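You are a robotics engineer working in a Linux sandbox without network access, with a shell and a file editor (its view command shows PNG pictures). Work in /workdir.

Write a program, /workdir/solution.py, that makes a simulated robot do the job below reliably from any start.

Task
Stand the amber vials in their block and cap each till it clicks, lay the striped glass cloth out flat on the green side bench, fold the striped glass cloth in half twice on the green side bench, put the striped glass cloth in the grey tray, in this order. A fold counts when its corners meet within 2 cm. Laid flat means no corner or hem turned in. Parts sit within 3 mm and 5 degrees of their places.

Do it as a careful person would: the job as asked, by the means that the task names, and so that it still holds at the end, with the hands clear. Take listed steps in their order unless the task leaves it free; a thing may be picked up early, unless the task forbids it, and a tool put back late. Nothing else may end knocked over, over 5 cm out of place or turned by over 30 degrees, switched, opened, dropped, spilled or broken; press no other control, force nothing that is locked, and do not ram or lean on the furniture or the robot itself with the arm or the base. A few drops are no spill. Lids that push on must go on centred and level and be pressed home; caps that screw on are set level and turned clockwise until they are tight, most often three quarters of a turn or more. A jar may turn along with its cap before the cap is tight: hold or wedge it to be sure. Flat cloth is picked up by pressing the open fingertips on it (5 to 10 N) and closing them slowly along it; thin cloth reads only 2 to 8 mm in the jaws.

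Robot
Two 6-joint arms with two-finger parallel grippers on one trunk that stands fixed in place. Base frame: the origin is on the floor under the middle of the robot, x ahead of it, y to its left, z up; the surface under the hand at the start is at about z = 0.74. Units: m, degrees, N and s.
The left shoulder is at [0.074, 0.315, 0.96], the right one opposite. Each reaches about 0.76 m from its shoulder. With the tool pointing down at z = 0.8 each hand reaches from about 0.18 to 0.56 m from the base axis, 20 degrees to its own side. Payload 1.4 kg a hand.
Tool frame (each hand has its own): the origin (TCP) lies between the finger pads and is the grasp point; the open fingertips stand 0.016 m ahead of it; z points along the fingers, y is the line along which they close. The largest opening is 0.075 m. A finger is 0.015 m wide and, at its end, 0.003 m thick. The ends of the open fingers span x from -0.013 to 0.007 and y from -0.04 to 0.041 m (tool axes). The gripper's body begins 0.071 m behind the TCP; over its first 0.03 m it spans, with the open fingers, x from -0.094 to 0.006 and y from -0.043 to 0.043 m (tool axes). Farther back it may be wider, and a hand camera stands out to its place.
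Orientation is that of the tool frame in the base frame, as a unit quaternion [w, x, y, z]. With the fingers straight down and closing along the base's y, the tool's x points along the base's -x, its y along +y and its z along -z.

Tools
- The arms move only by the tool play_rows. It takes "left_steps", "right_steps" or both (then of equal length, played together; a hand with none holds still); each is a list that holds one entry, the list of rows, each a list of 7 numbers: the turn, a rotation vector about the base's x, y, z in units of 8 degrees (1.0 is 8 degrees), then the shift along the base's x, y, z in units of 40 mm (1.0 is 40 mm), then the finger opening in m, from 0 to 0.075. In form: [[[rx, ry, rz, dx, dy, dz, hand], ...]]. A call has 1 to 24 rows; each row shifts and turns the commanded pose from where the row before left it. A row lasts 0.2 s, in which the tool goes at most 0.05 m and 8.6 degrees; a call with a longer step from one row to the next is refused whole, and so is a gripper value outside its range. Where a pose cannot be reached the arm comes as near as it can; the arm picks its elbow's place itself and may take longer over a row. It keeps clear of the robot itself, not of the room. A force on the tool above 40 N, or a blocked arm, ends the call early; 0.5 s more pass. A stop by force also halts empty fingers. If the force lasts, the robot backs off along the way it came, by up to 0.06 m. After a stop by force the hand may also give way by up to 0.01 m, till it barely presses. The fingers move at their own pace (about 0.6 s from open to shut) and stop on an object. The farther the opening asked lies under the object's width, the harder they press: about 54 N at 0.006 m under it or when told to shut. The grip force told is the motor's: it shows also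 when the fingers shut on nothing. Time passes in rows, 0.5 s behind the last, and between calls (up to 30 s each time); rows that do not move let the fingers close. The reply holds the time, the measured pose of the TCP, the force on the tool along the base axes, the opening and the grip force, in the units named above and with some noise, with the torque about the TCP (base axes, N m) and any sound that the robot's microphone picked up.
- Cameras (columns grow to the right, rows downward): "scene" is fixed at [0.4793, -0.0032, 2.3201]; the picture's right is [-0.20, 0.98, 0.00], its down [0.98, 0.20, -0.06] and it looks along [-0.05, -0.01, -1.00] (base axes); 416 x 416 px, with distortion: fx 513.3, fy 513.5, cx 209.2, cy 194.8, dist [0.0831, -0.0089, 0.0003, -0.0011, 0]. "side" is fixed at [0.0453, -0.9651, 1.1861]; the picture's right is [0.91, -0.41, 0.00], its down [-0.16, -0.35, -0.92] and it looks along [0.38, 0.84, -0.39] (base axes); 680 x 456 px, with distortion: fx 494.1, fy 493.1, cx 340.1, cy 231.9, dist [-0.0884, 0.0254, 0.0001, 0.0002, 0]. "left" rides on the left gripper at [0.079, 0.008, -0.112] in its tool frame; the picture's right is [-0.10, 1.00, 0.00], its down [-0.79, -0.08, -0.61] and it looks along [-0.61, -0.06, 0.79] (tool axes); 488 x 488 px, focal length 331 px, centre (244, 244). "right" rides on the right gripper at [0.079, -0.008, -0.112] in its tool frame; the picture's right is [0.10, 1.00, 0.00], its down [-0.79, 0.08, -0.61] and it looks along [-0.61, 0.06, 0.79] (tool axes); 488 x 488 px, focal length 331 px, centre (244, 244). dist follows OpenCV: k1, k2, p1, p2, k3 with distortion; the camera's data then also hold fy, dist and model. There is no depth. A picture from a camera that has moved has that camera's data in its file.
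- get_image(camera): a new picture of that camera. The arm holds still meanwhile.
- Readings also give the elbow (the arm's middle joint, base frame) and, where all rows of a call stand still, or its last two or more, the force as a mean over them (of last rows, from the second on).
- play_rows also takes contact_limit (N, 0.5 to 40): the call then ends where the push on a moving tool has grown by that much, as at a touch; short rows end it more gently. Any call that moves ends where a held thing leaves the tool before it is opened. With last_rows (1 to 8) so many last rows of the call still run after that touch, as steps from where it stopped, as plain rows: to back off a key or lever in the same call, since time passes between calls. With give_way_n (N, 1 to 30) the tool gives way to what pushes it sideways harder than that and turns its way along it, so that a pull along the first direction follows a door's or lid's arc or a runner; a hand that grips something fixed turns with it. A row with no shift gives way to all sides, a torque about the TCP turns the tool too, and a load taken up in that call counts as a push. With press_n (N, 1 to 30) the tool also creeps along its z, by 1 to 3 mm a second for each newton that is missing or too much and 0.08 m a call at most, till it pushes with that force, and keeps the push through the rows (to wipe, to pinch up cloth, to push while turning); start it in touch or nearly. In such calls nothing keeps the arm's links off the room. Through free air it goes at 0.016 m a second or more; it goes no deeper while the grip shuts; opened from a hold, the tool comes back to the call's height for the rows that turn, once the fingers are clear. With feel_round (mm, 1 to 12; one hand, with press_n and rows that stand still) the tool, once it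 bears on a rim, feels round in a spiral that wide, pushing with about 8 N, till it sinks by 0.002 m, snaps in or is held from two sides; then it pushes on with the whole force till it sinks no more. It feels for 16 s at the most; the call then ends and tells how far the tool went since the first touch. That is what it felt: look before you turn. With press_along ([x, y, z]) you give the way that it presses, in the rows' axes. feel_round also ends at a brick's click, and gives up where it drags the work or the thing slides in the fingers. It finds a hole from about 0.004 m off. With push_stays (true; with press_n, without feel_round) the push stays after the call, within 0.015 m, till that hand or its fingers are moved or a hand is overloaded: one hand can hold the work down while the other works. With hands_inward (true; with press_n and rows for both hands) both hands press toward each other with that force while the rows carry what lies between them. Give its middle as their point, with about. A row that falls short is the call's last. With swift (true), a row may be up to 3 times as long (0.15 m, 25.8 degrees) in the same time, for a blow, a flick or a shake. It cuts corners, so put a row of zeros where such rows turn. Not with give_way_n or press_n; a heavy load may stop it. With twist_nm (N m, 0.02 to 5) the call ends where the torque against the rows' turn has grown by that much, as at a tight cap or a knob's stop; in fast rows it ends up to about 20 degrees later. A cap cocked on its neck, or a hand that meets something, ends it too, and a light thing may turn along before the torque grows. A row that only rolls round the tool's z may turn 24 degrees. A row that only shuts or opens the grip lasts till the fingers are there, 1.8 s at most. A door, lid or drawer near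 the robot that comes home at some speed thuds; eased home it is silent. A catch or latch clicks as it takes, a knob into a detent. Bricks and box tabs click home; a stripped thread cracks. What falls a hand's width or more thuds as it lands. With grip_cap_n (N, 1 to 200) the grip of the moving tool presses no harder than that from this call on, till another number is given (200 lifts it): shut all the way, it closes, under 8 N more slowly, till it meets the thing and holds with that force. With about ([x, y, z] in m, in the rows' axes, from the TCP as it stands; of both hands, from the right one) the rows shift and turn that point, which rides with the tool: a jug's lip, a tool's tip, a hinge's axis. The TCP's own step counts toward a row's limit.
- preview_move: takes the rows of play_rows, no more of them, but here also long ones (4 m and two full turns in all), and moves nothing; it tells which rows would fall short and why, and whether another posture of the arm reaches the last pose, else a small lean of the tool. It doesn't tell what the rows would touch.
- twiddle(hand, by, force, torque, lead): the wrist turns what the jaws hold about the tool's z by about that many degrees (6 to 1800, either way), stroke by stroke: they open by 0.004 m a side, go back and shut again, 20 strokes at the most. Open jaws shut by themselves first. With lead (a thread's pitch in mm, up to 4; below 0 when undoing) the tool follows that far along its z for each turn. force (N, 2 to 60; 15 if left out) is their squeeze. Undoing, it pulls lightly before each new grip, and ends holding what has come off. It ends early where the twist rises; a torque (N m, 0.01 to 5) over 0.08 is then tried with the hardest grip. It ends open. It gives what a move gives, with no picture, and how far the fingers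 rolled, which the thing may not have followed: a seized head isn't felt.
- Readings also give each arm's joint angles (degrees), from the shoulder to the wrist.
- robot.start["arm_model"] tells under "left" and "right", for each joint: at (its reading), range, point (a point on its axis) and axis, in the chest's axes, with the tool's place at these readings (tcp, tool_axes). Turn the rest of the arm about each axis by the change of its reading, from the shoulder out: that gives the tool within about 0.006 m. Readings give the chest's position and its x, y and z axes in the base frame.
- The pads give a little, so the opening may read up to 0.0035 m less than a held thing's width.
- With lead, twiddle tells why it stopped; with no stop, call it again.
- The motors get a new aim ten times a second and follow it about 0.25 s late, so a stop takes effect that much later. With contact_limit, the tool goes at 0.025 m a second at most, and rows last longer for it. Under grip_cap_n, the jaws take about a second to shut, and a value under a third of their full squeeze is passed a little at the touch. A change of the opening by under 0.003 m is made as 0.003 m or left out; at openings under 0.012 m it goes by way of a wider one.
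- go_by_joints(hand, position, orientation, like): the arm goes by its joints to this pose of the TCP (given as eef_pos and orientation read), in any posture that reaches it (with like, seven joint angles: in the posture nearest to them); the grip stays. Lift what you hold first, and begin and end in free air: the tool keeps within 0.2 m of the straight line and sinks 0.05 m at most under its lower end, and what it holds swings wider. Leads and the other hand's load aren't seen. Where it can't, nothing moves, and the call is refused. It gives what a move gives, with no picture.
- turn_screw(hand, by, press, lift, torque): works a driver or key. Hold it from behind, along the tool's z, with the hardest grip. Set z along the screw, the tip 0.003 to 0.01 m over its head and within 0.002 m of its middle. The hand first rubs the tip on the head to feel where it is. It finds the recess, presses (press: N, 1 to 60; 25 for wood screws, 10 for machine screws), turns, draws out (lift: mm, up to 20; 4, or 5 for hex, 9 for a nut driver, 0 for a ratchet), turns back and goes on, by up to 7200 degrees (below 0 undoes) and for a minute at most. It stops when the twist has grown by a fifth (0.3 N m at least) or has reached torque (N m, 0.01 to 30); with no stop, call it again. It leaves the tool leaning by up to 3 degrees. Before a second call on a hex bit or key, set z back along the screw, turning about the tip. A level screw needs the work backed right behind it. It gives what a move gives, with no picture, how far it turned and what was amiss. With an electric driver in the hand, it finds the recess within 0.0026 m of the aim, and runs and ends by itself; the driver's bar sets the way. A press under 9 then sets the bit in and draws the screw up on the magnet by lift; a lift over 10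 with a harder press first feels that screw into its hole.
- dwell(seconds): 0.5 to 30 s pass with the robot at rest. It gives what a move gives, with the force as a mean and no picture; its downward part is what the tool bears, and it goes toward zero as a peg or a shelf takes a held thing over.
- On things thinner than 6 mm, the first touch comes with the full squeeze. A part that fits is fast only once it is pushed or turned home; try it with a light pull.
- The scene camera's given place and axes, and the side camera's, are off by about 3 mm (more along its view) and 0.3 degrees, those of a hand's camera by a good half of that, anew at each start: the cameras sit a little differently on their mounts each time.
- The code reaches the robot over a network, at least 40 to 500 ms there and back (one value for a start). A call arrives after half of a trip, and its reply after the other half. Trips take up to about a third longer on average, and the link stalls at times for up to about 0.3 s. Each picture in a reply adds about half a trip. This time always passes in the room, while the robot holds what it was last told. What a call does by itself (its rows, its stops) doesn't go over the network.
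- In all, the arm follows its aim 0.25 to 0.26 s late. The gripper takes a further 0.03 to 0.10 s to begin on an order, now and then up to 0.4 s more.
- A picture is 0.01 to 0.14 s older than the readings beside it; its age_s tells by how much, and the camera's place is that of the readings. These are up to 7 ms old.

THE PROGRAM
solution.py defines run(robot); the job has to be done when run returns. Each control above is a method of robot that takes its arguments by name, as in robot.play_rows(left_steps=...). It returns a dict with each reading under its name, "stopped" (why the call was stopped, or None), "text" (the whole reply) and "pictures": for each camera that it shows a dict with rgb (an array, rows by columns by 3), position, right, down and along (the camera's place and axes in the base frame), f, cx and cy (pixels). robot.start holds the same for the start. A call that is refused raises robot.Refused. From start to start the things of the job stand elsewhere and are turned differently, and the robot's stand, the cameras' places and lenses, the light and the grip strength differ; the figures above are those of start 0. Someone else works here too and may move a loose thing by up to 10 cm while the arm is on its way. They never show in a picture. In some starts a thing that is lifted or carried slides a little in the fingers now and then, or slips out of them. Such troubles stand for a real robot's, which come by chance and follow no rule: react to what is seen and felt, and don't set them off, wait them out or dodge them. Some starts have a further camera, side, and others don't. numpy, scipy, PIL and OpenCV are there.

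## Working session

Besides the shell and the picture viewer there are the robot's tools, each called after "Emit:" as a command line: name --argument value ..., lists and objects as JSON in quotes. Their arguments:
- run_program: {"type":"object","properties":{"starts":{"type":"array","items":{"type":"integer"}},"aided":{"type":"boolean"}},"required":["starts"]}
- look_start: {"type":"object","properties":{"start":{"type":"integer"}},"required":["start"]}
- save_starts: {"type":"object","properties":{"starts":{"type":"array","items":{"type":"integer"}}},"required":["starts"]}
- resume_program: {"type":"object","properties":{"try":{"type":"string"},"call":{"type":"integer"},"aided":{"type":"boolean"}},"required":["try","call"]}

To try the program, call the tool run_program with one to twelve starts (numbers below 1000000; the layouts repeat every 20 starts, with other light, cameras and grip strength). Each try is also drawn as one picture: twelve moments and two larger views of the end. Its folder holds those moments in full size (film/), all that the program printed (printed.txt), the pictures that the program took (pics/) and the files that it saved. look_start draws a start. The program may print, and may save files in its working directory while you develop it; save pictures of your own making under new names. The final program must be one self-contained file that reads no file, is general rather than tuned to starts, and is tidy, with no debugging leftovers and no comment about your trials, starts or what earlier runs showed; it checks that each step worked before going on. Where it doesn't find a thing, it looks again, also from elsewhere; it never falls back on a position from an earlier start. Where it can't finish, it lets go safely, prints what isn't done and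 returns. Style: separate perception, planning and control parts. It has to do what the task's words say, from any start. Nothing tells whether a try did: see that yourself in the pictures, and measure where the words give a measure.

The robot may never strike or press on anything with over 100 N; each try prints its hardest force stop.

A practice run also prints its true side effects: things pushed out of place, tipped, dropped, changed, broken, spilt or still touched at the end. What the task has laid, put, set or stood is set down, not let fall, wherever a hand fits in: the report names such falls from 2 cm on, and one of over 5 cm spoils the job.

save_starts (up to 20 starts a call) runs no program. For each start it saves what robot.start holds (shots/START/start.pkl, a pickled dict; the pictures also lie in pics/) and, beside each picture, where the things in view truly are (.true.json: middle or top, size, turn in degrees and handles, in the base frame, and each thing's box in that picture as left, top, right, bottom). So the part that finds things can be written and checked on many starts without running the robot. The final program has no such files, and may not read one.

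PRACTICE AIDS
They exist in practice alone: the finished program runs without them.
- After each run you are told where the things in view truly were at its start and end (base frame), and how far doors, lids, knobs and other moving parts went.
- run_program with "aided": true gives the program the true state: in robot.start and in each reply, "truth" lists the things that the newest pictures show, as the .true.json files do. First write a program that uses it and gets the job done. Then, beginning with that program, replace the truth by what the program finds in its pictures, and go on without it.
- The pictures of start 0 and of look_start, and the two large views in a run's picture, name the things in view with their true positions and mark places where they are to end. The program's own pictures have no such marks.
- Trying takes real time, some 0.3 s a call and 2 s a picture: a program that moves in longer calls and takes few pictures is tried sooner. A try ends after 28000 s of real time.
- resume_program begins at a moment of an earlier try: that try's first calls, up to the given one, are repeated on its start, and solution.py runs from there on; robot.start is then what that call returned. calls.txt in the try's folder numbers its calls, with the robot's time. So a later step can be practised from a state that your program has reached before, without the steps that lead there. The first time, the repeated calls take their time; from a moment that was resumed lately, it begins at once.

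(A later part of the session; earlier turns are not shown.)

```bash
cd /workdir; cat src/e_ucloth.py
```

```text
# =====================================================================================================
# The job: making room for the cloth
# =====================================================================================================

OPT = dict(cap=200.0, press=8.0, wide2=0.075, share=0.5, lean2=22, scoop_wide=0.045, roll=50, under=0.012, stay=1.0, lean3=25,
           lean1=22, wide1=0.05)


class Mover:
    """Slides the tray or the block along the bench, and back again."""

    def __init__(self, tips, mark, hand):
        self.tips, self.arms, self.model, self.hand = tips, tips.arms, tips.arms.model[hand], hand
        self.mark, self.home = mark, None
        if hand == "right":
            self.name, self.size, self.top = "tray", TRAY_SIZE, TRAY_TOP - 0.01
            self.handle, self.heading, self.width = vec(0, TRAY_SIZE[1] / 2 - 0.003, BENCH_Z + 0.012), 0.0, 0.003
        else:
            self.name, self.size, self.top = "block", BLOCK_SIZE, BLOCK_TOP
            self.handle, self.heading, self.width = vec(0, 0, BENCH_Z + 0.007), -90.0, BLOCK_SIZE[0]

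    def rim(self):
        return self.mark.placed(rectangle(self.size, self.top, 0.01, 0.0)[0])

    def fits(self, view):
        view = copy.copy(view)
        view.clear = view.clear.copy()
        if self.name == "block":
            hide_vials(view, self.mark)
        return self.mark.follow(view, (14, 8, 4, 2)) > 0.5

    def find(self):
        """Looks where it stands now."""
        mark, before = self.mark, self.mark.pose
        for turn in (0, 30, -30):
            pose = gaze(self.model, at_height(before, self.top), 0.2 + 0.8 * max(self.size), turn, 0, 130)
            if pose is None:
                continue
            self.tips.go({self.hand: pose})
            view = self.arms.picture(self.hand)
            for start in (before, None):
                mark.pose = find_box(view, self.size, self.top, range(-45, 46, 5))[1] if start is None else start
                if mark.pose is not None and self.fits(view):
                    note(self.name, mark.pose, turn, start is None)
                    return
        mark.pose = before
        raise Trouble("the %s was not found" % self.name)

    def slide(self, goal):
        arms, hand, wide = self.arms, self.hand, min(self.width + 0.027, OPEN)
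        heading = nearest_heading(self.model, at_height((self.mark.pose + goal) / 2, BENCH_Z), self.heading)
        for tilt in range(0, 46, 5):
            poses = [(self.mark.placed(self.handle, (*pose, 0)) - R @ TIP, R) for pose in np.linspace(self.mark.pose, goal, 5)
                     for R in [tool_axes(np.degrees(pose[2]) + heading, tilt)]]
            if min(self.model.margin(p + z * UP, R) for p, R in poses for z in (0, 0.07)) > 3:
                break
        else:
            raise Trouble("the %s is out of reach" % self.name)
        self.tips.go({hand: (poses[0][0] + 0.035 * UP, poses[0][1])}, wide)
        arms.settle(hand, within=0.002)
        stopped = arms.move(hand, *poses[0], speed=0.04)
        if not stopped and arms.pose(hand)[0][2] < poses[0][0][2] + 0.008:
            arms.send({hand: [(*arms.told[hand], opening) for opening in (*np.linspace(wide, self.width, 4), 0, 0)]}, grip_cap_n=200)
            note("  rim", arms.opening(hand))
            if arms.opening(hand) > max(self.width - 0.005, 0.0005):
                arms.through([{hand: pose} for pose in poses[1:]], speed=0.06)
            arms.relax(hand)
            arms.hold({hand: wide}, rows=2)
        arms.move(hand, *moved(self.model, arms.goal[hand], 0.07 * UP), speed=0.08)
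        self.mark.pose = vec(*goal)

    def bring(self, goal):
        self.home = self.mark.pose if self.home is None else self.home
        for slack in (1.0, 1.0, 1.3, 1.6, 2.0):
            if norm((self.mark.pose - goal) / (0.015, 0.012, 0.08)) < slack:
                return
            if slack < 2:
                self.slide(goal)
                self.find()
        raise Trouble("the %s could not be moved" % self.name)

    def put_back(self):
        if self.home is not None:
            self.find()
            self.bring(self.home)


# =====================================================================================================
# The job: the cloth
# =====================================================================================================

class ClothWork:
    """Spreads the cloth, folds it twice and puts it in the tray."""

    def __init__(self, place):
        self.arms, self.survey, self.models = place.arms, place.survey, place.models
        self.tips = Fingertips(self.arms)
        self.tray, self.block = Mover(self.tips, self.survey.tray, "right"), Mover(self.tips, self.survey.block, "left")
        self.edge = self.survey.bench.pose[0]
        self.centre = vec(max(self.edge + 0.025, 0.28) + CLOTH_WIDTH / 2, max(self.survey.ends[0] + 0.51, -0.04), BENCH_Z)

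    def spot(self, ahead=0.0, left=0.0, height=0.0):
        """A point measured from the middle of the cloth's place."""
        return self.centre + (ahead, left, height)

    def make_room(self):
        """Slides the block and the tray out of the cloth's place."""
        tray, block = self.survey.tray, self.survey.block
        left, right = self.centre[1] + 0.28, self.centre[1] - 0.345
        self.tips.park("left")
        if self.block.rim()[:, 1].min() < left - 0.01:
            self.block.find()
            self.block.bring(block.pose + (0, left + 0.005 - self.block.rim()[:, 1].min(), 0))
            self.tips.park("left")
        self.tray.find()
        goal = vec(max(self.edge + 0.18, 0.44), max(right - TRAY_SIZE[1] / 2, self.survey.ends[0] + 0.105), 0)
        if self.tray.rim()[:, 1].max() > goal[1] + TRAY_SIZE[1] / 2 + 0.01 or norm((tray.pose - goal) / (0.05, 0.1, 0.3)) > 1:
            self.tray.bring(goal)

    def room(self):
        posts = [(x, y, 0.026, VIAL_TOP) for x, y, _ in self.survey.block.placed(hole_centres())]
        return Room(posts + [(x, y, 0.004, TRAY_TOP) for x, y, _ in self.tray.rim()], self.survey)

    def nearer_hand(self, point):
        return min(HANDS, key=lambda hand: self.models[hand].distance(point))

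    def views(self, targets, rest=1):
        """Pictures from above of {hand: point}."""
        poses = {h: gaze(self.models[h], p, 0.42, -self.models[h].radial(p), 0, 110) for h, p in targets.items()}
        poses = {hand: pose for hand, pose in poses.items() if pose is not None}
        if poses:
            self.tips.go(poses)
            self.arms.hold(dict.fromkeys(poses, OPEN), rows=rest)
        return [self.arms.picture(hand) for hand in poses]

    def look(self, shift=0.0):
        """Maps the cloth, looking on where its outline runs out of sight or where it is not found."""
        views = [view for ahead, rest in ((-0.11, 7), (0.09, 1))
                 for view in self.views({h: self.spot(ahead, 0.17 * SIDE[h] + shift) for h in HANDS}, rest)]
        elsewhere = [at_height(self.survey.tray.pose, BENCH_Z), self.spot(0, 0.45), self.spot(-0.22), self.spot(0.25)]
        for _ in range(6):
            seen = ClothMap(views, self.survey)
            if not seen.found() or self.survey.tray.covers(seen.outline, TRAY_SIZE, 0.015).sum() > 25:
                seen = ClothMap(views, self.survey, in_tray=True)
            unseen = seen.unseen_rim() if seen.found() else []
            if seen.found() and len(unseen) < 8 or not seen.found() and not elsewhere:
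                break
            target = unseen[len(unseen) // 2] if seen.found() else elsewhere.pop(0)
            hand = self.nearer_hand(target)
            self.tips.park(other(hand))
            views += self.views({hand: target}, 4)
        show(seen, "look", views)
        if not seen.found():
            raise Trouble("the cloth was not found")
        return seen

    # ----- spreading -----

    def lay(self, paths, speed=0.2):
        """Takes the hanging cloth to the start of the paths, lets it come to rest and lays it."""
        self.tips.carry({h: shifted(path[0], 0.01 * UP) for h, path in paths.items()}, speed=0.12)
        self.arms.hold(dict.fromkeys(paths, 0.0), rows=4)
        self.tips.carry(*[dict(zip(paths, places)) for places in zip(*paths.values())][1:], speed=speed)

    def trail(self, hand):
        """Lets the cloth hang from one hand and lays it out in a line, so that its lowest corner shows."""
        tips, side, model = self.tips, SIDE[hand], self.models[hand]
        end = turned(model, self.centre + (0.11, 0.24 * side, 0), 0.0)
        for back in np.arange(0.2, -0.1, -0.02):
            way = end[:3] - vec(max(self.edge + 0.08, 0.3), self.centre[1] - back * side, BENCH_Z)
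            path = plan_lay(end, unit(way), 0.55, norm(way))
            if reachable(model, path):
                break
        tips.park(other(hand))
        tips.carry({hand: shifted(end, (0.4 - end[0], 0.1 * side - end[1], 0.4)) if tips.tip(hand)[2] > BENCH_Z + 0.2
                    else np.r_[at_height(tips.tip(hand), BENCH_Z + 0.3), tips.angles[hand][0], 0, 0]},
                   {hand: shifted(path[0], 0.11 * unit(way) + 0.02 * UP)})
        self.lay({hand: path})
        tips.release(hand)

    def hang(self, places, wide):
        """Pinches the cloth with one hand and trails it. Tells where that hand let go."""
        (hand,) = places
        self.tips.park(other(hand))
        self.tips.pinch(places, wide + 0.005)
        self.trail(hand)
        return at_height(self.tips.tip(hand), BENCH_Z)

    def pair(self, centre, apart, headings, tilt=0.0):
        return {h: turned(self.models[h], centre + SIDE[h] * apart / 2 * LEFT, headings[h], tilt) for h in HANDS}

    def stretch(self, height, headings):
        """Lifts the cloth with both hands and parts them until it is taut. Tells how far apart they then are."""
        tips, centre, apart = self.tips, self.spot(-0.03, 0, height), self.tips.apart() - 0.025
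        between = (tips.tip("left") + tips.tip("right") + centre) / 3
        tips.carry({h: shifted(tips.place(h), 0.06 * UP + 0.008 * unit(between - tips.tip(h))) for h in HANDS},
                   self.pair(centre, apart, headings))
        while tips.apart() > apart - 0.014 and apart < 0.6:
            apart += 0.025
            tips.carry(self.pair(centre, apart, headings))
        note("  taut %.3f %.3f" % (apart, tips.apart()))
        return tips.apart()

    def lay_down(self, ends, way, top, speed=0.2, lean=0.0):
        """Lays what hangs from the hands, with as long a run as the arms and the bench allow."""
        farthest = min(0.76, self.edge + BENCH_DEPTH - 0.05)
        for run in np.arange(top + 0.17, 0.1, -0.015):
            paths = {h: plan_lay(end, way, top, run, lean) for h, end in ends.items()}
            if all(0.21 < path[0][0] < farthest and reachable(self.models[h], [shifted(path[0], 0.01 * UP)] + path)
                   for h, path in paths.items()):
                break
        note("  lay", way[0], "top %.3f run %.3f" % (top, run))
        self.lay(paths, speed)

    def spread_by(self, grasp, places, wide):
        """Takes the cloth by two tips, stretches it and lays it so that it trails."""
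        tips = self.tips
        tips.pinch(places, wide)
        headings = {h: places[h][3] + grasp.turn(h) for h in HANDS}
        apart = self.stretch(0.36 if grasp.side else 0.42, headings)
        way = 1 if grasp.side < 0 else -1
        end = self.spot(way * (CLOTH_WIDTH / 2 - 0.02), 0.0 if grasp.side else -0.02)
        ends = self.pair(end, apart + 0.012 * abs(grasp.side), headings)
        self.lay_down(ends, way * AHEAD, 0.31 if grasp.side or apart < 0.5 else 0.26)
        if grasp.side:
            tips.smooth_out(HANDS, wide)
        else:
            tips.release(*HANDS)

    def spread(self, seen, shunned):
        """Works the cloth from a heap to a diagonal, from there to a long edge, and by its edges till it lies flat."""
        best, stale, diagonals, misses, held = 0.0, 0, 0, 0, None
        for step in range(30):
            quad = Quad(seen)
            tell_quad(quad)
            if quad.is_flat():
                return quad
            best, stale = max(best, seen.area), 0 if seen.area > best + 0.04 else stale + 1
            edges = [grasp for grasp in edge_grasps(seen) if stale < (7 if grasp.merit > 2 else 3)]
            pairs = far_grasps(seen) if diagonals < 2 and (step or seen.area > 0.4) else []
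            choice, wide = None, 0.045 + 0.012 * (misses % 3)
            for grasps in (edges, pairs, single_grasps(seen, self.models, held)):
                choice = choice or plan_grasp(self.models, self.room(), grasps, shunned, 0.62 * wide)
            if choice is None:
                raise Trouble("the cloth is out of reach")
            grasp, places = choice
            mark_places(places); vary("edge" if grasp.side else "pair" if len(places) > 1 else "hang", grasp)
            try:
                held = self.spread_by(grasp, places, wide) if len(places) > 1 else self.hang(places, wide)
                best, diagonals, misses, shunned = best * abs(grasp.side), (diagonals + 1) * (len(places) > 1 and not grasp.side), 0, []
            except Trouble as trouble:
                note("TROUBLE", trouble)
                misses, shunned = misses + 1, shunned + [tip.point for tip in grasp.tips.values()]
                self.let_go()
            seen = self.look()
        raise Trouble("the cloth could not be laid flat")

    # ----- folding and putting away -----

    def fold_lengthwise(self, quad):
        """Lifts the cloth by the middles of its short hems and lays it down doubled, the crease toward the robot."""
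        tips, ends, wide = self.tips, quad.crease_line(), OPT["wide1"]
        left = unit(ends["left"] - ends["right"])
        places = {h: bench_place(self.models[h], ends[h] - 0.02 * SIDE[h] * left, bearing(-SIDE[h] * left)) for h in HANDS}
        if any(place is None for place in places.values()):
            raise Trouble("the cloth's short hems are out of reach")
        mark_places(places); note("  midline", [np.round(ends[h][:2] * 1e3).tolist() for h in HANDS])
        tips.pinch(places, wide)
        hang, apart = (CLOTH_WIDTH - wide) / 2, norm((places["left"] - places["right"])[:3]) + 0.004
        crease = vec(max(self.edge + 0.03, 0.3), self.centre[1], BENCH_Z)
        ends = self.pair(crease, apart, {h: -90 * SIDE[h] for h in HANDS}, PINCH_TILT)
        tips.carry({h: shifted(tips.place(h), (hang + 0.02) * UP) for h in HANDS}, speed=0.1)
        truth("turned", None)
        self.lay_down(ends, -AHEAD, hang + 0.008, 0.12, OPT["lean1"])
        tips.release(*HANDS)

    def lift_middle(self, quad, height):
        tips, hand = self.tips, "right"
        (left, _), (right, _) = quad.end(1, OPT["share"]), quad.end(-1, OPT["share"])
        place = bench_place(self.models[hand], (left + right) / 2, bearing(left - right) - 90)
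        if place is None:
            raise Trouble("the cloth's middle is out of reach")
        mark_places({0: place}); note("  middle", np.round(place, 3))
        tips.park("left")
        tips.pinch({hand: place}, OPT["wide2"], OPT["press"])
        tips.carry({hand: shifted(place, height * UP)}, speed=0.1)
        note("  up", np.round(tips.tip(hand) * 1e3), self.arms.opening(hand)); truth("up", hand)
        return place

    def lay_packet(self, hang, tilt, lean):
        end = vec(self.centre[0] - 0.06, max(self.tray.rim()[:, 1].max() + 0.13, -0.2), BENCH_Z, 0, tilt, 0)
        self.lay_down({"right": end}, -LEFT, hang + 0.008, 0.12, lean)
        truth("laid", "right")
        self.tips.release("right")

    def fold_across(self, quad):
        """Lifts the doubled cloth by its middle and lays it down doubled again, the new crease to the right."""
        hang = (CLOTH_LENGTH - OPT["wide2"]) / 2
        place = self.lift_middle(quad, hang + 0.02)
        self.lay_packet(hang, place[4], OPT["lean2"])

    def draw_out(self, quad):
        ends = {h: quad.end(SIDE[h]) for h in HANDS}
        places = {h: bench_place(self.models[h], point + 0.045 * inward, bearing(inward)) for h, (point, inward) in ends.items()}
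        self.tips.draw_apart(places, max(CLOTH_LENGTH - norm(ends["left"][0] - ends["right"][0]), 0) / 2 + 0.01)

    def lift_packet(self, quad):
        tips, scoop = self.tips, Scoop(self.models["right"], *quad.end(-1))
        tips.park("left")
        tips.scoop("right", scoop)
        mark_places({0: scoop.place})
        tips.carry({"right": shifted(tips.place("right"), 0.06 * scoop.inward + 0.23 * UP) * (1, 1, 1, 1, 0, 0)}, speed=0.12)
        note("  up", np.round(tips.tip("right") * 1e3), self.arms.opening("right")); truth("up", "right")

    def stow(self, quad):
        """Takes the folded cloth by its last crease and draws it over the tray's rim into the tray."""
        tips, tray = self.tips, self.survey.tray
        self.tray.find()
        self.lift_packet(quad)
        heading = np.degrees(tray.pose[2]) - 90
        path = [vec(*tray.placed((along, -0.008, BENCH_Z + height)), heading, 0, share * OPT["lean3"])
                for along, height, share in ((0.2, 0.28, 0), (0.2, 0.245, 0), (0.08, 0.18, 0), (-0.03, 0.09, 0.6), (-0.112, 0.02, 1))]
        tips.carry({"right": path[0]}, speed=0.12)
        truth("carried", "right")
        tips.carry(*[{"right": place} for place in path[1:]], speed=0.1)
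        truth("laid", "right")
        tips.release("right")

    def let_go(self):
        """After a step that did not work: lays down what is held, and frees the hands."""
        arms, tips = self.arms, self.tips
        holders, shut = [hand for hand in HANDS if tips.holds(hand)], [hand for hand in HANDS if arms.jaws[hand] == 0]
        try:
            if holders and max(tips.tip(hand)[2] for hand in holders) < BENCH_Z + 0.05:
                tips.smooth_out(shut, 0.05)
            elif len(holders) == 1:
                self.trail(holders[0])
            elif holders:
                pairs = [self.pair(self.spot(ahead, 0, height), max(tips.apart() - 0.02, 0.24), dict.fromkeys(HANDS, 0.0))
                         for ahead, height in ((-0.07, 0.35), (0.1, 0.015))]
                tips.carry(*pairs)
        except Trouble as trouble:
            note("TROUBLE in let_go", trouble)
        low = [hand for hand in HANDS if arms.jaws[hand] == 0]
        if low:
            tips.release(*low)
```

```bash
cd /workdir; cat src/b_ucloth.py src/c_uplan.py
```

```text
# =====================================================================================================
# Perception: the cloth
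# =====================================================================================================

CLOTH_LENGTH, CLOTH_WIDTH, STRIPE_WIDTH, STRIPE_PITCH = 0.474, 0.336, 0.009, 0.056
VIAL_TOP = BLOCK_TOP + 0.04


def heap_posts(views, survey):
    """The crumpled cloth as posts: the largest patch where no picture shows the bare bench or a landmark."""
    near, y = survey.bench.pose[0], survey.block.pose[1]
    plan = Plan((near + 0.01, y - 0.7), (near + BENCH_DEPTH - 0.01, y + 0.1), 0.008)
    levels = np.array([greenness(view, plan.pixels(view, BENCH_Z + 0.004)) for view in views])
    mask = np.any(levels < 0.4, axis=0) & ~np.any(levels > 0.6, axis=0)
    mask &= ~survey.block.covers(plan.xy, BLOCK_SIZE, 0.015) & ~survey.tray.covers(plan.xy, TRAY_SIZE, 0.02)
    depth = ndimage.distance_transform_edt(largest(ndimage.binary_opening(mask, iterations=2))) * plan.cell
    return [(*plan.xy[i, j], 0.004, BENCH_Z + min(1.2 * depth[i, j], 0.07)) for i, j in np.argwhere(depth > 0)
            if depth[i, j] < 0.02 or i % 2 == j % 2 == 0]


def shows_cloth(view, in_tray):
    """Per pixel, 1 on the cloth and 0 on the green bench and on dark things; the tray differs by its cool colour."""
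    levels = [1 - view.green / view.bench_green, view.light - view.bench_light + 1.7]
    return np.clip(np.min(levels + [(view.red + view.amber + 0.05) / 0.1] * in_tray, axis=0), 0, 1)


def prism(points, top):
    return np.array([at_height(point, z) for point in points for z in (BENCH_Z, top)])


def hide_vials(view, block):
    for centre in block.placed(hole_centres()):
        view.hide(prism(circle(CAP.radius, 8)[0] + centre, VIAL_TOP), 2)


class ClothMap:
    """The cloth seen from above, pieced together from pictures. If strict, any one picture can rule a place out."""

    def __init__(self, views, survey, strict=False, in_tray=False):
        near, block, tray, self.survey = survey.bench.pose[0], survey.block, survey.tray, survey
        plan = self.plan = Plan((near + 0.002, max(survey.ends[0], -0.8)), (near + BENCH_DEPTH - 0.01, min(survey.ends[1], 0.8)), 0.002)
        z, weights, layers = BENCH_Z + (0.008 if in_tray else 0.002), [], []
        for view in map(copy.copy, views):
            view.clear = view.clear.copy()
            hide_vials(view, block)
            view.hide(prism(block.placed(rectangle(BLOCK_SIZE, 0, 1.0, 0)[0]), BLOCK_TOP), 2)
            if not in_tray:
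                view.hide(prism(tray.placed(rectangle(TRAY_SIZE, 0, 1.0, 0.008)[0]), TRAY_TOP), 2)
            inside = cv2.distanceTransform(np.pad(view.clear, 1).astype(np.uint8), cv2.DIST_L2, 3)[1:-1, 1:-1]
            images = np.dstack([inside, shows_cloth(view, in_tray), view.red]).astype(np.float32)
            seen = cv2.remap(images, plan.pixels(view, z).astype(np.float32), None, cv2.INTER_LINEAR)
            height, spread = view.position[2] - z, np.sum((plan.xy - view.position[:2]) ** 2, axis=-1)
            weights.append(np.clip(seen[..., 0] / 15 - 0.07, 0, 1) ** 2 * height ** 6 / (height ** 2 + spread) ** 5)
            layers.append(np.moveaxis(seen[..., 1:], -1, 0))
        weights, layers = np.array(weights), np.array(layers)
        self.known = weights.max(axis=0) > 0
        self.cover, self.red = np.sum(weights[:, None] * layers, axis=0) / np.maximum(weights.sum(axis=0), 1e-12)
        if strict:
            self.cover = np.where(weights > 0, layers[:, 0], 1).min(axis=0) * self.known
        solid = ndimage.binary_dilation(ndimage.binary_erosion(self.cover > 0.5, iterations=3), iterations=10)
        labels, count = ndimage.label(ndimage.binary_opening(solid & (self.cover > 0.5)))
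        striped = np.bincount(labels[self.red > 0.25], minlength=count + 2)[1:]
        self.mask = ndimage.binary_fill_holes(labels == striped.argmax() + 1) & (striped.max() > 60)
        self.cells = np.pad(plan.xy[self.mask], ((0, 0), (0, 1)), constant_values=BENCH_Z)
        self.area = len(self.cells) * plan.cell ** 2 / (CLOTH_LENGTH * CLOTH_WIDTH)
        rims = cv2.findContours(self.mask.astype(np.uint8), cv2.RETR_EXTERNAL, cv2.CHAIN_APPROX_NONE)[0]
        self.outline = np.array([plan.point(index[::-1]) for rim in rims for index in rim[:, 0]]).reshape(-1, 3)

    def at(self, layer, points):
        return ndimage.map_coordinates(layer.astype(np.float32), self.plan.index(points).T, order=1)

    def found(self):
        return self.area > 0.03

    def unseen_rim(self):
        """The points of the outline beyond which the pictures show nothing."""
        rim, survey = self.outline, self.survey
        beside = survey.tray.covers(rim, TRAY_SIZE, 0.02) | survey.block.covers(rim, BLOCK_SIZE, 0.025)
        return rim[(self.at(ndimage.binary_dilation(~self.known, iterations=2), rim) > 0.5) & ~beside]

    def inward(self, point, radius=0.05):
        """The direction from a point of the outline into the cloth."""
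        return unit(self.cells[np.linalg.norm(self.cells - point, axis=1) < radius].mean(axis=0) - point)

    @cached_property
    def tips(self):
        """The places where the outline turns sharply outward or touches its hull."""
        rim = self.outline
        back, on = (unit_rows(np.roll(rim, shift, axis=0) - rim) for shift in (11, -11))
        hollow = self.at(self.mask, rim + 0.008 * unit_rows(back + on)) < 0.5
        sharpness = np.sum(back * on, axis=1) - 2 * hollow + np.linspace(0, 1e-6, len(rim))
        numbers = list(np.nonzero((sharpness > -0.7) & (sharpness == ndimage.maximum_filter1d(sharpness, 25, mode="wrap")))[0])
        for point in cv2.approxPolyDP(cv2.convexHull(rim[:, :2].astype(np.float32)), 0.008, True)[:, 0]:
            distances = np.linalg.norm(rim[:, :2] - point, axis=1)
            numbers += [distances.argmin()] * bool(distances[numbers].min(initial=1.0) > 0.03)
        return [Tip(self, number) for number in numbers]

    @cached_property
    def stripes(self):
        """The points that lie on stripes, and the stripes' bearings there."""
        slope = np.gradient(ndimage.gaussian_filter(np.clip(self.red, 0, 0.6), 1.0))
        doubled = ndimage.gaussian_filter((slope[0] + 1j * slope[1]) ** 2, 2.5)
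        on = self.mask & (self.red > 0.25)
        return self.cells[on[self.mask]], np.degrees(np.angle(-doubled[on])) / 2

    def shows_hem(self, start, end, inward):
        """How much of the strip along this line has only stripes that run along it, as beside a long edge on top."""
        (points, bearings), length = self.stripes, norm(end - start)
        share, depth = (points - start) @ (end - start) / length ** 2, (points - start) @ inward
        parallel, strip = np.abs(wrap(2 * (bearings - bearing(end - start)))) < 50, (depth > -0.015) & (depth < 0.08)
        one_stripe = STRIPE_WIDTH * 0.14 * length / self.plan.cell ** 2
        good, bad = (np.histogram(share[strip & which], 6, (0.08, 0.92))[0] / one_stripe for which in (parallel, ~parallel))
        return np.mean((good > 0.45) & (bad < np.maximum(0.35, 0.6 * good))) - 0.5 * bad.mean()

    def span(self, point, way, reach=0.35):
        """How far back and how far on the line through a point of the cloth stays on it."""
        steps = np.arange(-reach, reach, 0.0005)
        cover = np.where(ndimage.binary_erosion(self.mask, iterations=2), 1, self.cover)
        return steps[np.nonzero(largest(self.at(cover, point + steps[:, None] * way) > 0.5) | (np.abs(steps) < 0.0004))[0][[0, -1]]]


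class Tip:
    """A place where the outline sticks out, and how well it matches a corner of the cloth that lies open."""

    def __init__(self, seen, number):
        rim = np.roll(seen.outline, -number, axis=0)
        self.point, self.inward, self.match = rim[0], seen.inward(rim[0]), 0.0
        self.long = self.short = self.red_hem = None
        legs = [part[:np.argmax(far > 0.055)][4:] for part in (rim, rim[::-1]) for far in [np.linalg.norm(part - rim[0], axis=1)]]
        if min(map(len, legs)) < 8:
            return
        middles = [leg.mean(axis=0) for leg in legs]
        ways = [unit(np.linalg.svd(leg - middle)[2][0]) for leg, middle in zip(legs, middles)]
        ways = [way * np.sign(way @ (middle - rim[0])) for way, middle in zip(ways, middles)]
        skew = abs(np.degrees(np.arcsin(np.clip(ways[0] @ ways[1], -1, 1))))
        if skew > 35 or unit(ways[0] + ways[1]) @ self.inward < 0.5:
            return
        vertex = middles[0] + ways[0] * np.linalg.lstsq(np.column_stack([ways[0], -ways[1]]), middles[1] - middles[0], rcond=None)[0][0]
        crooked = max(np.std(np.cross(leg, way)[:, 2]) for leg, way in zip(legs, ways))
        u, v = (grid.reshape(-1, 1) for grid in np.meshgrid(np.arange(0.006, 0.056, 0.004), np.arange(0.002, 0.072, 0.002)))
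        fits = []
        for long, red_hem, shift in np.ndindex(2, 2, 3):
            first = (STRIPE_PITCH - STRIPE_WIDTH / 2, STRIPE_WIDTH / 2)[red_hem] + 0.003 * (shift - 1)
            stripes = np.exp(-(((v[:, 0] - first + STRIPE_PITCH / 2) % STRIPE_PITCH - STRIPE_PITCH / 2) / 0.005) ** 2) * (red_hem | (v[:, 0] > 0.02))
            red = np.clip(seen.at(seen.red, vertex + u * ways[long] + v * ways[1 - long]), 0.1, 0.5)
            fits.append((np.corrcoef(stripes, red + 1e-9 * u[:, 0])[0, 1], long, red_hem))
        likeness, long, red_hem = max(fits)
        self.long, self.short, self.red_hem = ways[long], ways[1 - long], bool(red_hem)
        self.match = likeness - max(skew - 10, 0) / 100 - 100 * max(crooked - 0.0012, 0) - 25 * max(norm(vertex - rim[0]) - 0.005, 0)
        if self.is_corner():
            self.inward = unit(self.long + self.short)

    def is_corner(self):
        return self.match > 0.55


class Quad:
    """The cloth's outline as four corners: near left, near right, far right and far left."""

    def __init__(self, seen):
        self.seen, rim = seen, seen.outline
        points, bearings = seen.stripes
        turn = np.degrees(np.angle(np.exp(4j * np.radians(bearings)).sum())) / 4
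        self.ahead, self.left = direction(turn), direction(turn + 90)
        self.stripes_across = np.mean(np.abs(wrap(2 * (bearings - turn))) > 90) > 0.5
        numbers = [int(np.argmax(rim @ direction(turn + angle))) for angle in (135, 225, 315, 45)]
        self.corners = rim[numbers]
        self.centre = self.corners.mean(axis=0)
        self.sides = np.linalg.norm(np.roll(self.corners, -1, axis=0) - self.corners, axis=1)
        self.size = np.ptp(rim @ self.ahead), np.ptp(rim @ self.left)
        self.matches = np.array([max((tip.match for tip in seen.tips if norm(tip.point - corner) < 0.015), default=0.0)
                                 for corner in self.corners])
        chords = self.corners[:, :2].astype(np.float32)
        offsets = np.array([-cv2.pointPolygonTest(chords, (float(x), float(y)), True) for x, y, _ in rim])
        self.bulge, self.dent = offsets.max(), -offsets.min()

    def crease_line(self):
        """Where the line that halves the cloth lengthwise meets the left and the right hem."""
        places = np.linspace(*self.seen.span(self.centre, self.left), 24)[1:-1]
        spans = np.array([self.seen.span(self.centre + place * self.left, self.ahead) for place in places])
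        widths = spans[:, 1] - spans[:, 0]
        weights = np.exp(-(np.minimum(widths - np.percentile(widths, 75), 0) / 0.006) ** 2)
        system = np.vstack([np.column_stack([weights, weights * places]), (0, 0.08)])
        offset, slope = np.linalg.lstsq(system, np.r_[weights * spans.mean(axis=1), 0], rcond=None)[0]
        centre, way = self.centre + offset * self.ahead, unit(self.left + slope * self.ahead)
        return dict(zip(HANDS, centre + self.seen.span(centre, way)[::-1, None] * way))

    def end(self, side, share=0.5):
        """A point on the left (1) or right (-1) end, this share of the way from its far to its near corner, and the way inward."""
        near, far = self.corners[[0, 3] if side > 0 else [1, 2]]
        inward = unit(np.cross(near - far, UP)) * -side
        point = far + share * (near - far)
        along = np.linspace(-0.02, 0.02, 5)[:, None] * unit(near - far)
        return point + (0.03 + np.median([self.seen.span(p + 0.03 * inward, inward)[0] for p in point + along])) * inward, inward

    def is_open(self):
        """Whether most of the cloth lies open, its long side from left to right."""
        return self.seen.area > 0.85 and self.stripes_across

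    def is_flat(self):
        short = np.abs(self.sides - np.tile((CLOTH_LENGTH, CLOTH_WIDTH), 2)) / np.tile((0.025, 0.02), 2)
        return self.seen.area > 0.94 and short.max() < 1 and self.matches.min() > 0.55 and self.bulge < 0.015 and self.dent < 0.02

    def is_folded(self, times):
        """Whether the outline is that of the cloth folded in half so many times, with its corners together."""
        depth, width = CLOTH_WIDTH / 2, CLOTH_LENGTH / times
        excess = self.sides - np.tile((width, depth), 2)
        return self.stripes_across and -0.035 < excess.min() and excess.max() < 0.025 and self.bulge < 0.025


# =====================================================================================================
# Planning: holding cloth. A place is (x, y, z, heading, tilt, roll) of a hand's fingertips.
# =====================================================================================================

TIP = vec(0.003, 0.0, 0.016)
AHEAD, LEFT = vec(1, 0, 0), vec(0, 1, 0)
SIDE = {"left": 1.0, "right": -1.0}
MOST_TWIST, PINCH_TILT = 108.0, 18.0


def other(hand):
    return HANDS[1 - HANDS.index(hand)]


def shifted(place, by):
    return place + np.r_[by, 0, 0, 0]


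def least_angle(model, tip, axes_at, most):
    """The smallest angle at which the arm reaches the tip with these axes, or None."""
    def reached(angle):
        R = axes_at(angle)
        return model.margin(tip - R @ TIP, R) > 3

    good = next((angle for angle in sorted(range(-30, most + 1, 5), key=abs) if reached(angle)), None)
    if good:
        bad = good - 5 * np.sign(good)
        for _ in range(4):
            good, bad = ((good + bad) / 2, bad) if reached((good + bad) / 2) else (good, (good + bad) / 2)
    return good


def bench_place(model, point, heading, tilt=None, roll=0.0):
    """The place on this point with a tilt as near to the wished one as the arm reaches, or None.

    Tilted fingertips catch cloth better, but close to the robot the wrist has no room for that."""
    tilt = np.interp(point[0], (0.25, 0.31), (0, PINCH_TILT)) if tilt is None else tilt
    beyond = at_height(point + 0.012 * direction(model.radial(point)), BENCH_Z + 0.02)
    extra = least_angle(model, beyond, lambda angle: tool_axes(heading, tilt + angle, roll), int(50 - tilt))
    return None if extra is None else vec(*point[:3], heading, tilt + extra, roll)


def nearest_heading(model, point, heading):
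    """The heading or its opposite, whichever twists the wrist less."""
    return model.radial(point) + wrap(2 * (heading - model.radial(point))) / 2


def leaning(model, tip, axes):
    """The pose with the fingertips here and these axes, but leaning away from the arm's base as far as it must."""
    axis = np.cross(direction(model.radial(tip)), UP)

    def axes_at(angle):
        return rot(np.radians(angle) * axis) @ axes

    angle = least_angle(model, tip, axes_at, 45 if tip[2] < BENCH_Z + 0.04 else 100)
    return None if angle is None else (tip - axes_at(angle) @ TIP, axes_at(angle))


def carry_pose(model, place):
    return leaning(model, place[:3], tool_axes(*place[3:]))


def moved(model, pose, by):
    """The pose shifted by so much, leaning if it must."""
    p, R = pose
    return leaning(model, p + R @ TIP + by, R) or (p + by, R)


def turned(model, point, heading, tilt=0.0):
    """The place at this point whose heading is as near to the given one as the wrist allows."""
    radial = model.radial(point)
    return vec(*point, radial + np.clip(heading - radial, -MOST_TWIST, MOST_TWIST), tilt, 0)


def reachable(model, places):
    return all(carry_pose(model, place) is not None for a, b in zip(places, places[1:]) for place in np.linspace(a, b, 4))


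def plan_carry(model, start, stops, counts):
    """Poses from the start pose through the places, with so many rows from each to the next; None if out of reach."""
    places = np.vstack([np.linspace(a, b, count + 1)[1:] for a, b, count in zip(stops, stops[1:], counts)])
    poses = [carry_pose(model, place) for place in np.vstack([stops[0], places])]
    if any(pose is None for pose in poses):
        return None
    first = rotvec(start[1] @ poses[0][1].T)
    fade = min(1 + np.degrees(norm(first)) / 5, len(places))
    axes = [rot(first * max(1 - row / fade, 0)) @ R for row, (_, R) in enumerate(poses)][1:]
    return [(place[:3] - R @ TIP, R) for place, R in zip(places, axes)]


def plan_pinch(model, room, point, wish, turn=0.0):
    """(cost, place) for a pinch at the point that closes about across the wished heading and is then turned by so much."""
    cloud, best = hand_cloud(model, 0.06), (np.inf, None)
    for change, flip in ((change, flip) for change in sorted(range(-90, 91, 15), key=abs) for flip in (0, 180)):
        twist = wrap(wish + change + flip - model.radial(point))
        cost = (change / 30) ** 2 + abs(twist) / 300 + max(abs(twist) - 100, abs(twist + turn) - 100, 0) / 20
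        place = bench_place(model, point, model.radial(point) + twist) if cost < best[0] else None
        if place is not None and point[0] - 0.022 * abs(direction(place[3])[1]) > room.wall - BENCH_DEPTH + 0.003:
            gap = room.clearance(point + (cloud - TIP) @ tool_axes(*place[3:]).T)
            cost += abs(place[4] - PINCH_TILT) / 25 + (3 * max(1 - gap / 0.01, 0)) ** 2
            best = (cost, place) if cost < best[0] else best
    return best


class Scoop:
    """A flat grip on a crease: the hand lies on its side, and the lower fingertip goes under the crease's bulge."""

    def __init__(self, model, edge, inward):
        self.wide, self.inward = OPT["scoop_wide"], inward
        heading, roll = bearing(inward) - 90, OPT["roll"]
        half = (self.wide / 2 + 0.003) * tool_axes(heading, 0, roll)[:, 1]
        self.place = bench_place(model, edge + OPT["under"] * inward + half, heading, 0.0, roll)
        self.drift = -OPT["stay"] * half


def plan_lay(end, way, top, run, lean=0.0):
    """Places for laying what hangs from this height, as the fingertips go so far along the way to the end.

    The path is shallowest where the cloth touches down, so that its hem trails and does not curl under."""
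    roll = lean * np.sign(np.cross(way, direction(end[3]))[2])
    return [shifted(end, height * UP - back * way) + (0, 0, 0, 0, 0, share * roll) for back, height, share in
            ((run, top, 0), (0.55 * run + 0.014, 0.64 * top + 0.01, 0), (0.03, 0.027, 0.9), (0, 0.008 + 0.0002 * lean, 1))]


def exact_pose(place):
    R = tool_axes(*place[3:])
    return place[:3] - R @ TIP, R


def arm_gap(models, places):
    """The least distance between the two arms with the fingertips at these places or close over them."""
    gaps = []
    for height in (0.0, 0.06):
        left, right = (models[h].balls(*exact_pose(shifted(places[h], height * UP))) for h in HANDS)
        gaps.append((np.linalg.norm(left[:, None, :3] - right[:, :3], axis=2) - left[:, 3:] - right[:, 3]).min())
    return min(gaps)


# =====================================================================================================
# Planning: where to take the cloth next in order to spread it
# =====================================================================================================

class Grasp:
    """Tips of the cloth to be pinched, {hand: tip}. For a long edge, side is 1 if the cloth lies beyond it, else -1."""

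    def __init__(self, merit, tips, side=0):
        self.merit, self.tips, self.side = merit, tips, side

    def turn(self, hand):
        """How far the hand must turn, after the pinch, for the cloth to hang untwisted from left to right."""
        tip, across = self.tips[hand], self.tips[other(hand)].point - self.tips[hand].point
        return wrap(-90 * SIDE[hand] - bearing(tip.long if self.side and tip.is_corner() and tip.long @ across > 0 else across))


def tip_pairs(seen):
    return [dict(left=a, right=b) for a in seen.tips for b in seen.tips if a.point[1] - b.point[1] > 0.2]


def edge_grasps(seen):
    """The long edges that show: by two like corners, or by a corner and the tip toward which its hem runs."""
    for tips in tip_pairs(seen):
        corner, end = sorted(tips.values(), key=lambda tip: -tip.match)
        way, length = unit(end.point - corner.point), norm(end.point - corner.point)
        if not corner.is_corner() or not 0.28 < length < 0.505:
            continue
        across = np.cross(unit(tips["left"].point - tips["right"].point), UP)
        side = np.sign((corner.short - corner.long * (corner.short @ way)) @ across)
        hem = max(seen.shows_hem(corner.point, end.point, side * across),
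                  seen.shows_hem(corner.point, corner.point + 0.33 * corner.long, corner.short) - 0.2)
        askew = np.degrees(np.arccos(np.clip(corner.long @ way, -1, 1)))
        if end.is_corner() and end.red_hem == corner.red_hem and end.long @ way < 0 and askew < 60 and hem > 0.1:
            yield Grasp(1 + corner.match + 2 * end.match + hem / 2 - 2 * abs(length - CLOTH_LENGTH), tips, side)
        elif end.match < 0.8 and askew < 25 and hem > 0.4 and length > 0.34:
            yield Grasp(corner.match + hem - 5 * abs(length - CLOTH_LENGTH) - askew / 50, tips, side)


def far_grasps(seen):
    """Pairs of tips that lie far apart."""
    return [Grasp(10 * length + 0.4 * sum(tip.is_corner() for tip in tips.values()), tips) for tips in tip_pairs(seen)
            for length in [norm(tips["left"].point - tips["right"].point)] if length > 0.32]


def single_grasps(seen, models, last):
    """Single tips: corners and those that stick out far, but not the one that was held last."""
    middle = seen.cells.mean(axis=0)
    return [Grasp(10 * norm(tip.point - (middle if last is None else last)) + tip.is_corner(), {hand: tip})
            for tip in seen.tips for hand in [min(HANDS, key=lambda hand: models[hand].distance(tip.point))]]


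def plan_grasp(models, room, grasps, shunned, depth):
    """(grasp, {hand: place}) for the best of the grasps that the hands can make, or None."""
    def worth(grasp):
        return grasp.merit - sum(norm(tip.point - point) < 0.025 for tip in grasp.tips.values() for point in shunned) / 2

    best = (-np.inf, None)
    for grasp in sorted(grasps, key=worth, reverse=True)[:8]:
        if worth(grasp) > best[0]:
            plans = {hand: plan_pinch(models[hand], room, tip.point + depth * tip.inward, bearing(tip.inward),
                                      grasp.turn(hand) if len(grasp.tips) > 1 else 0.0) for hand, tip in grasp.tips.items()}
            places, cost = {hand: plan[1] for hand, plan in plans.items()}, sum(plan[0] for plan in plans.values())
            if cost < 25 and (len(places) == 1 or arm_gap(models, places) > 0.012) and worth(grasp) - cost / 15 > best[0]:
                best = (worth(grasp) - cost / 15, (grasp, places))
    return best[1]
```

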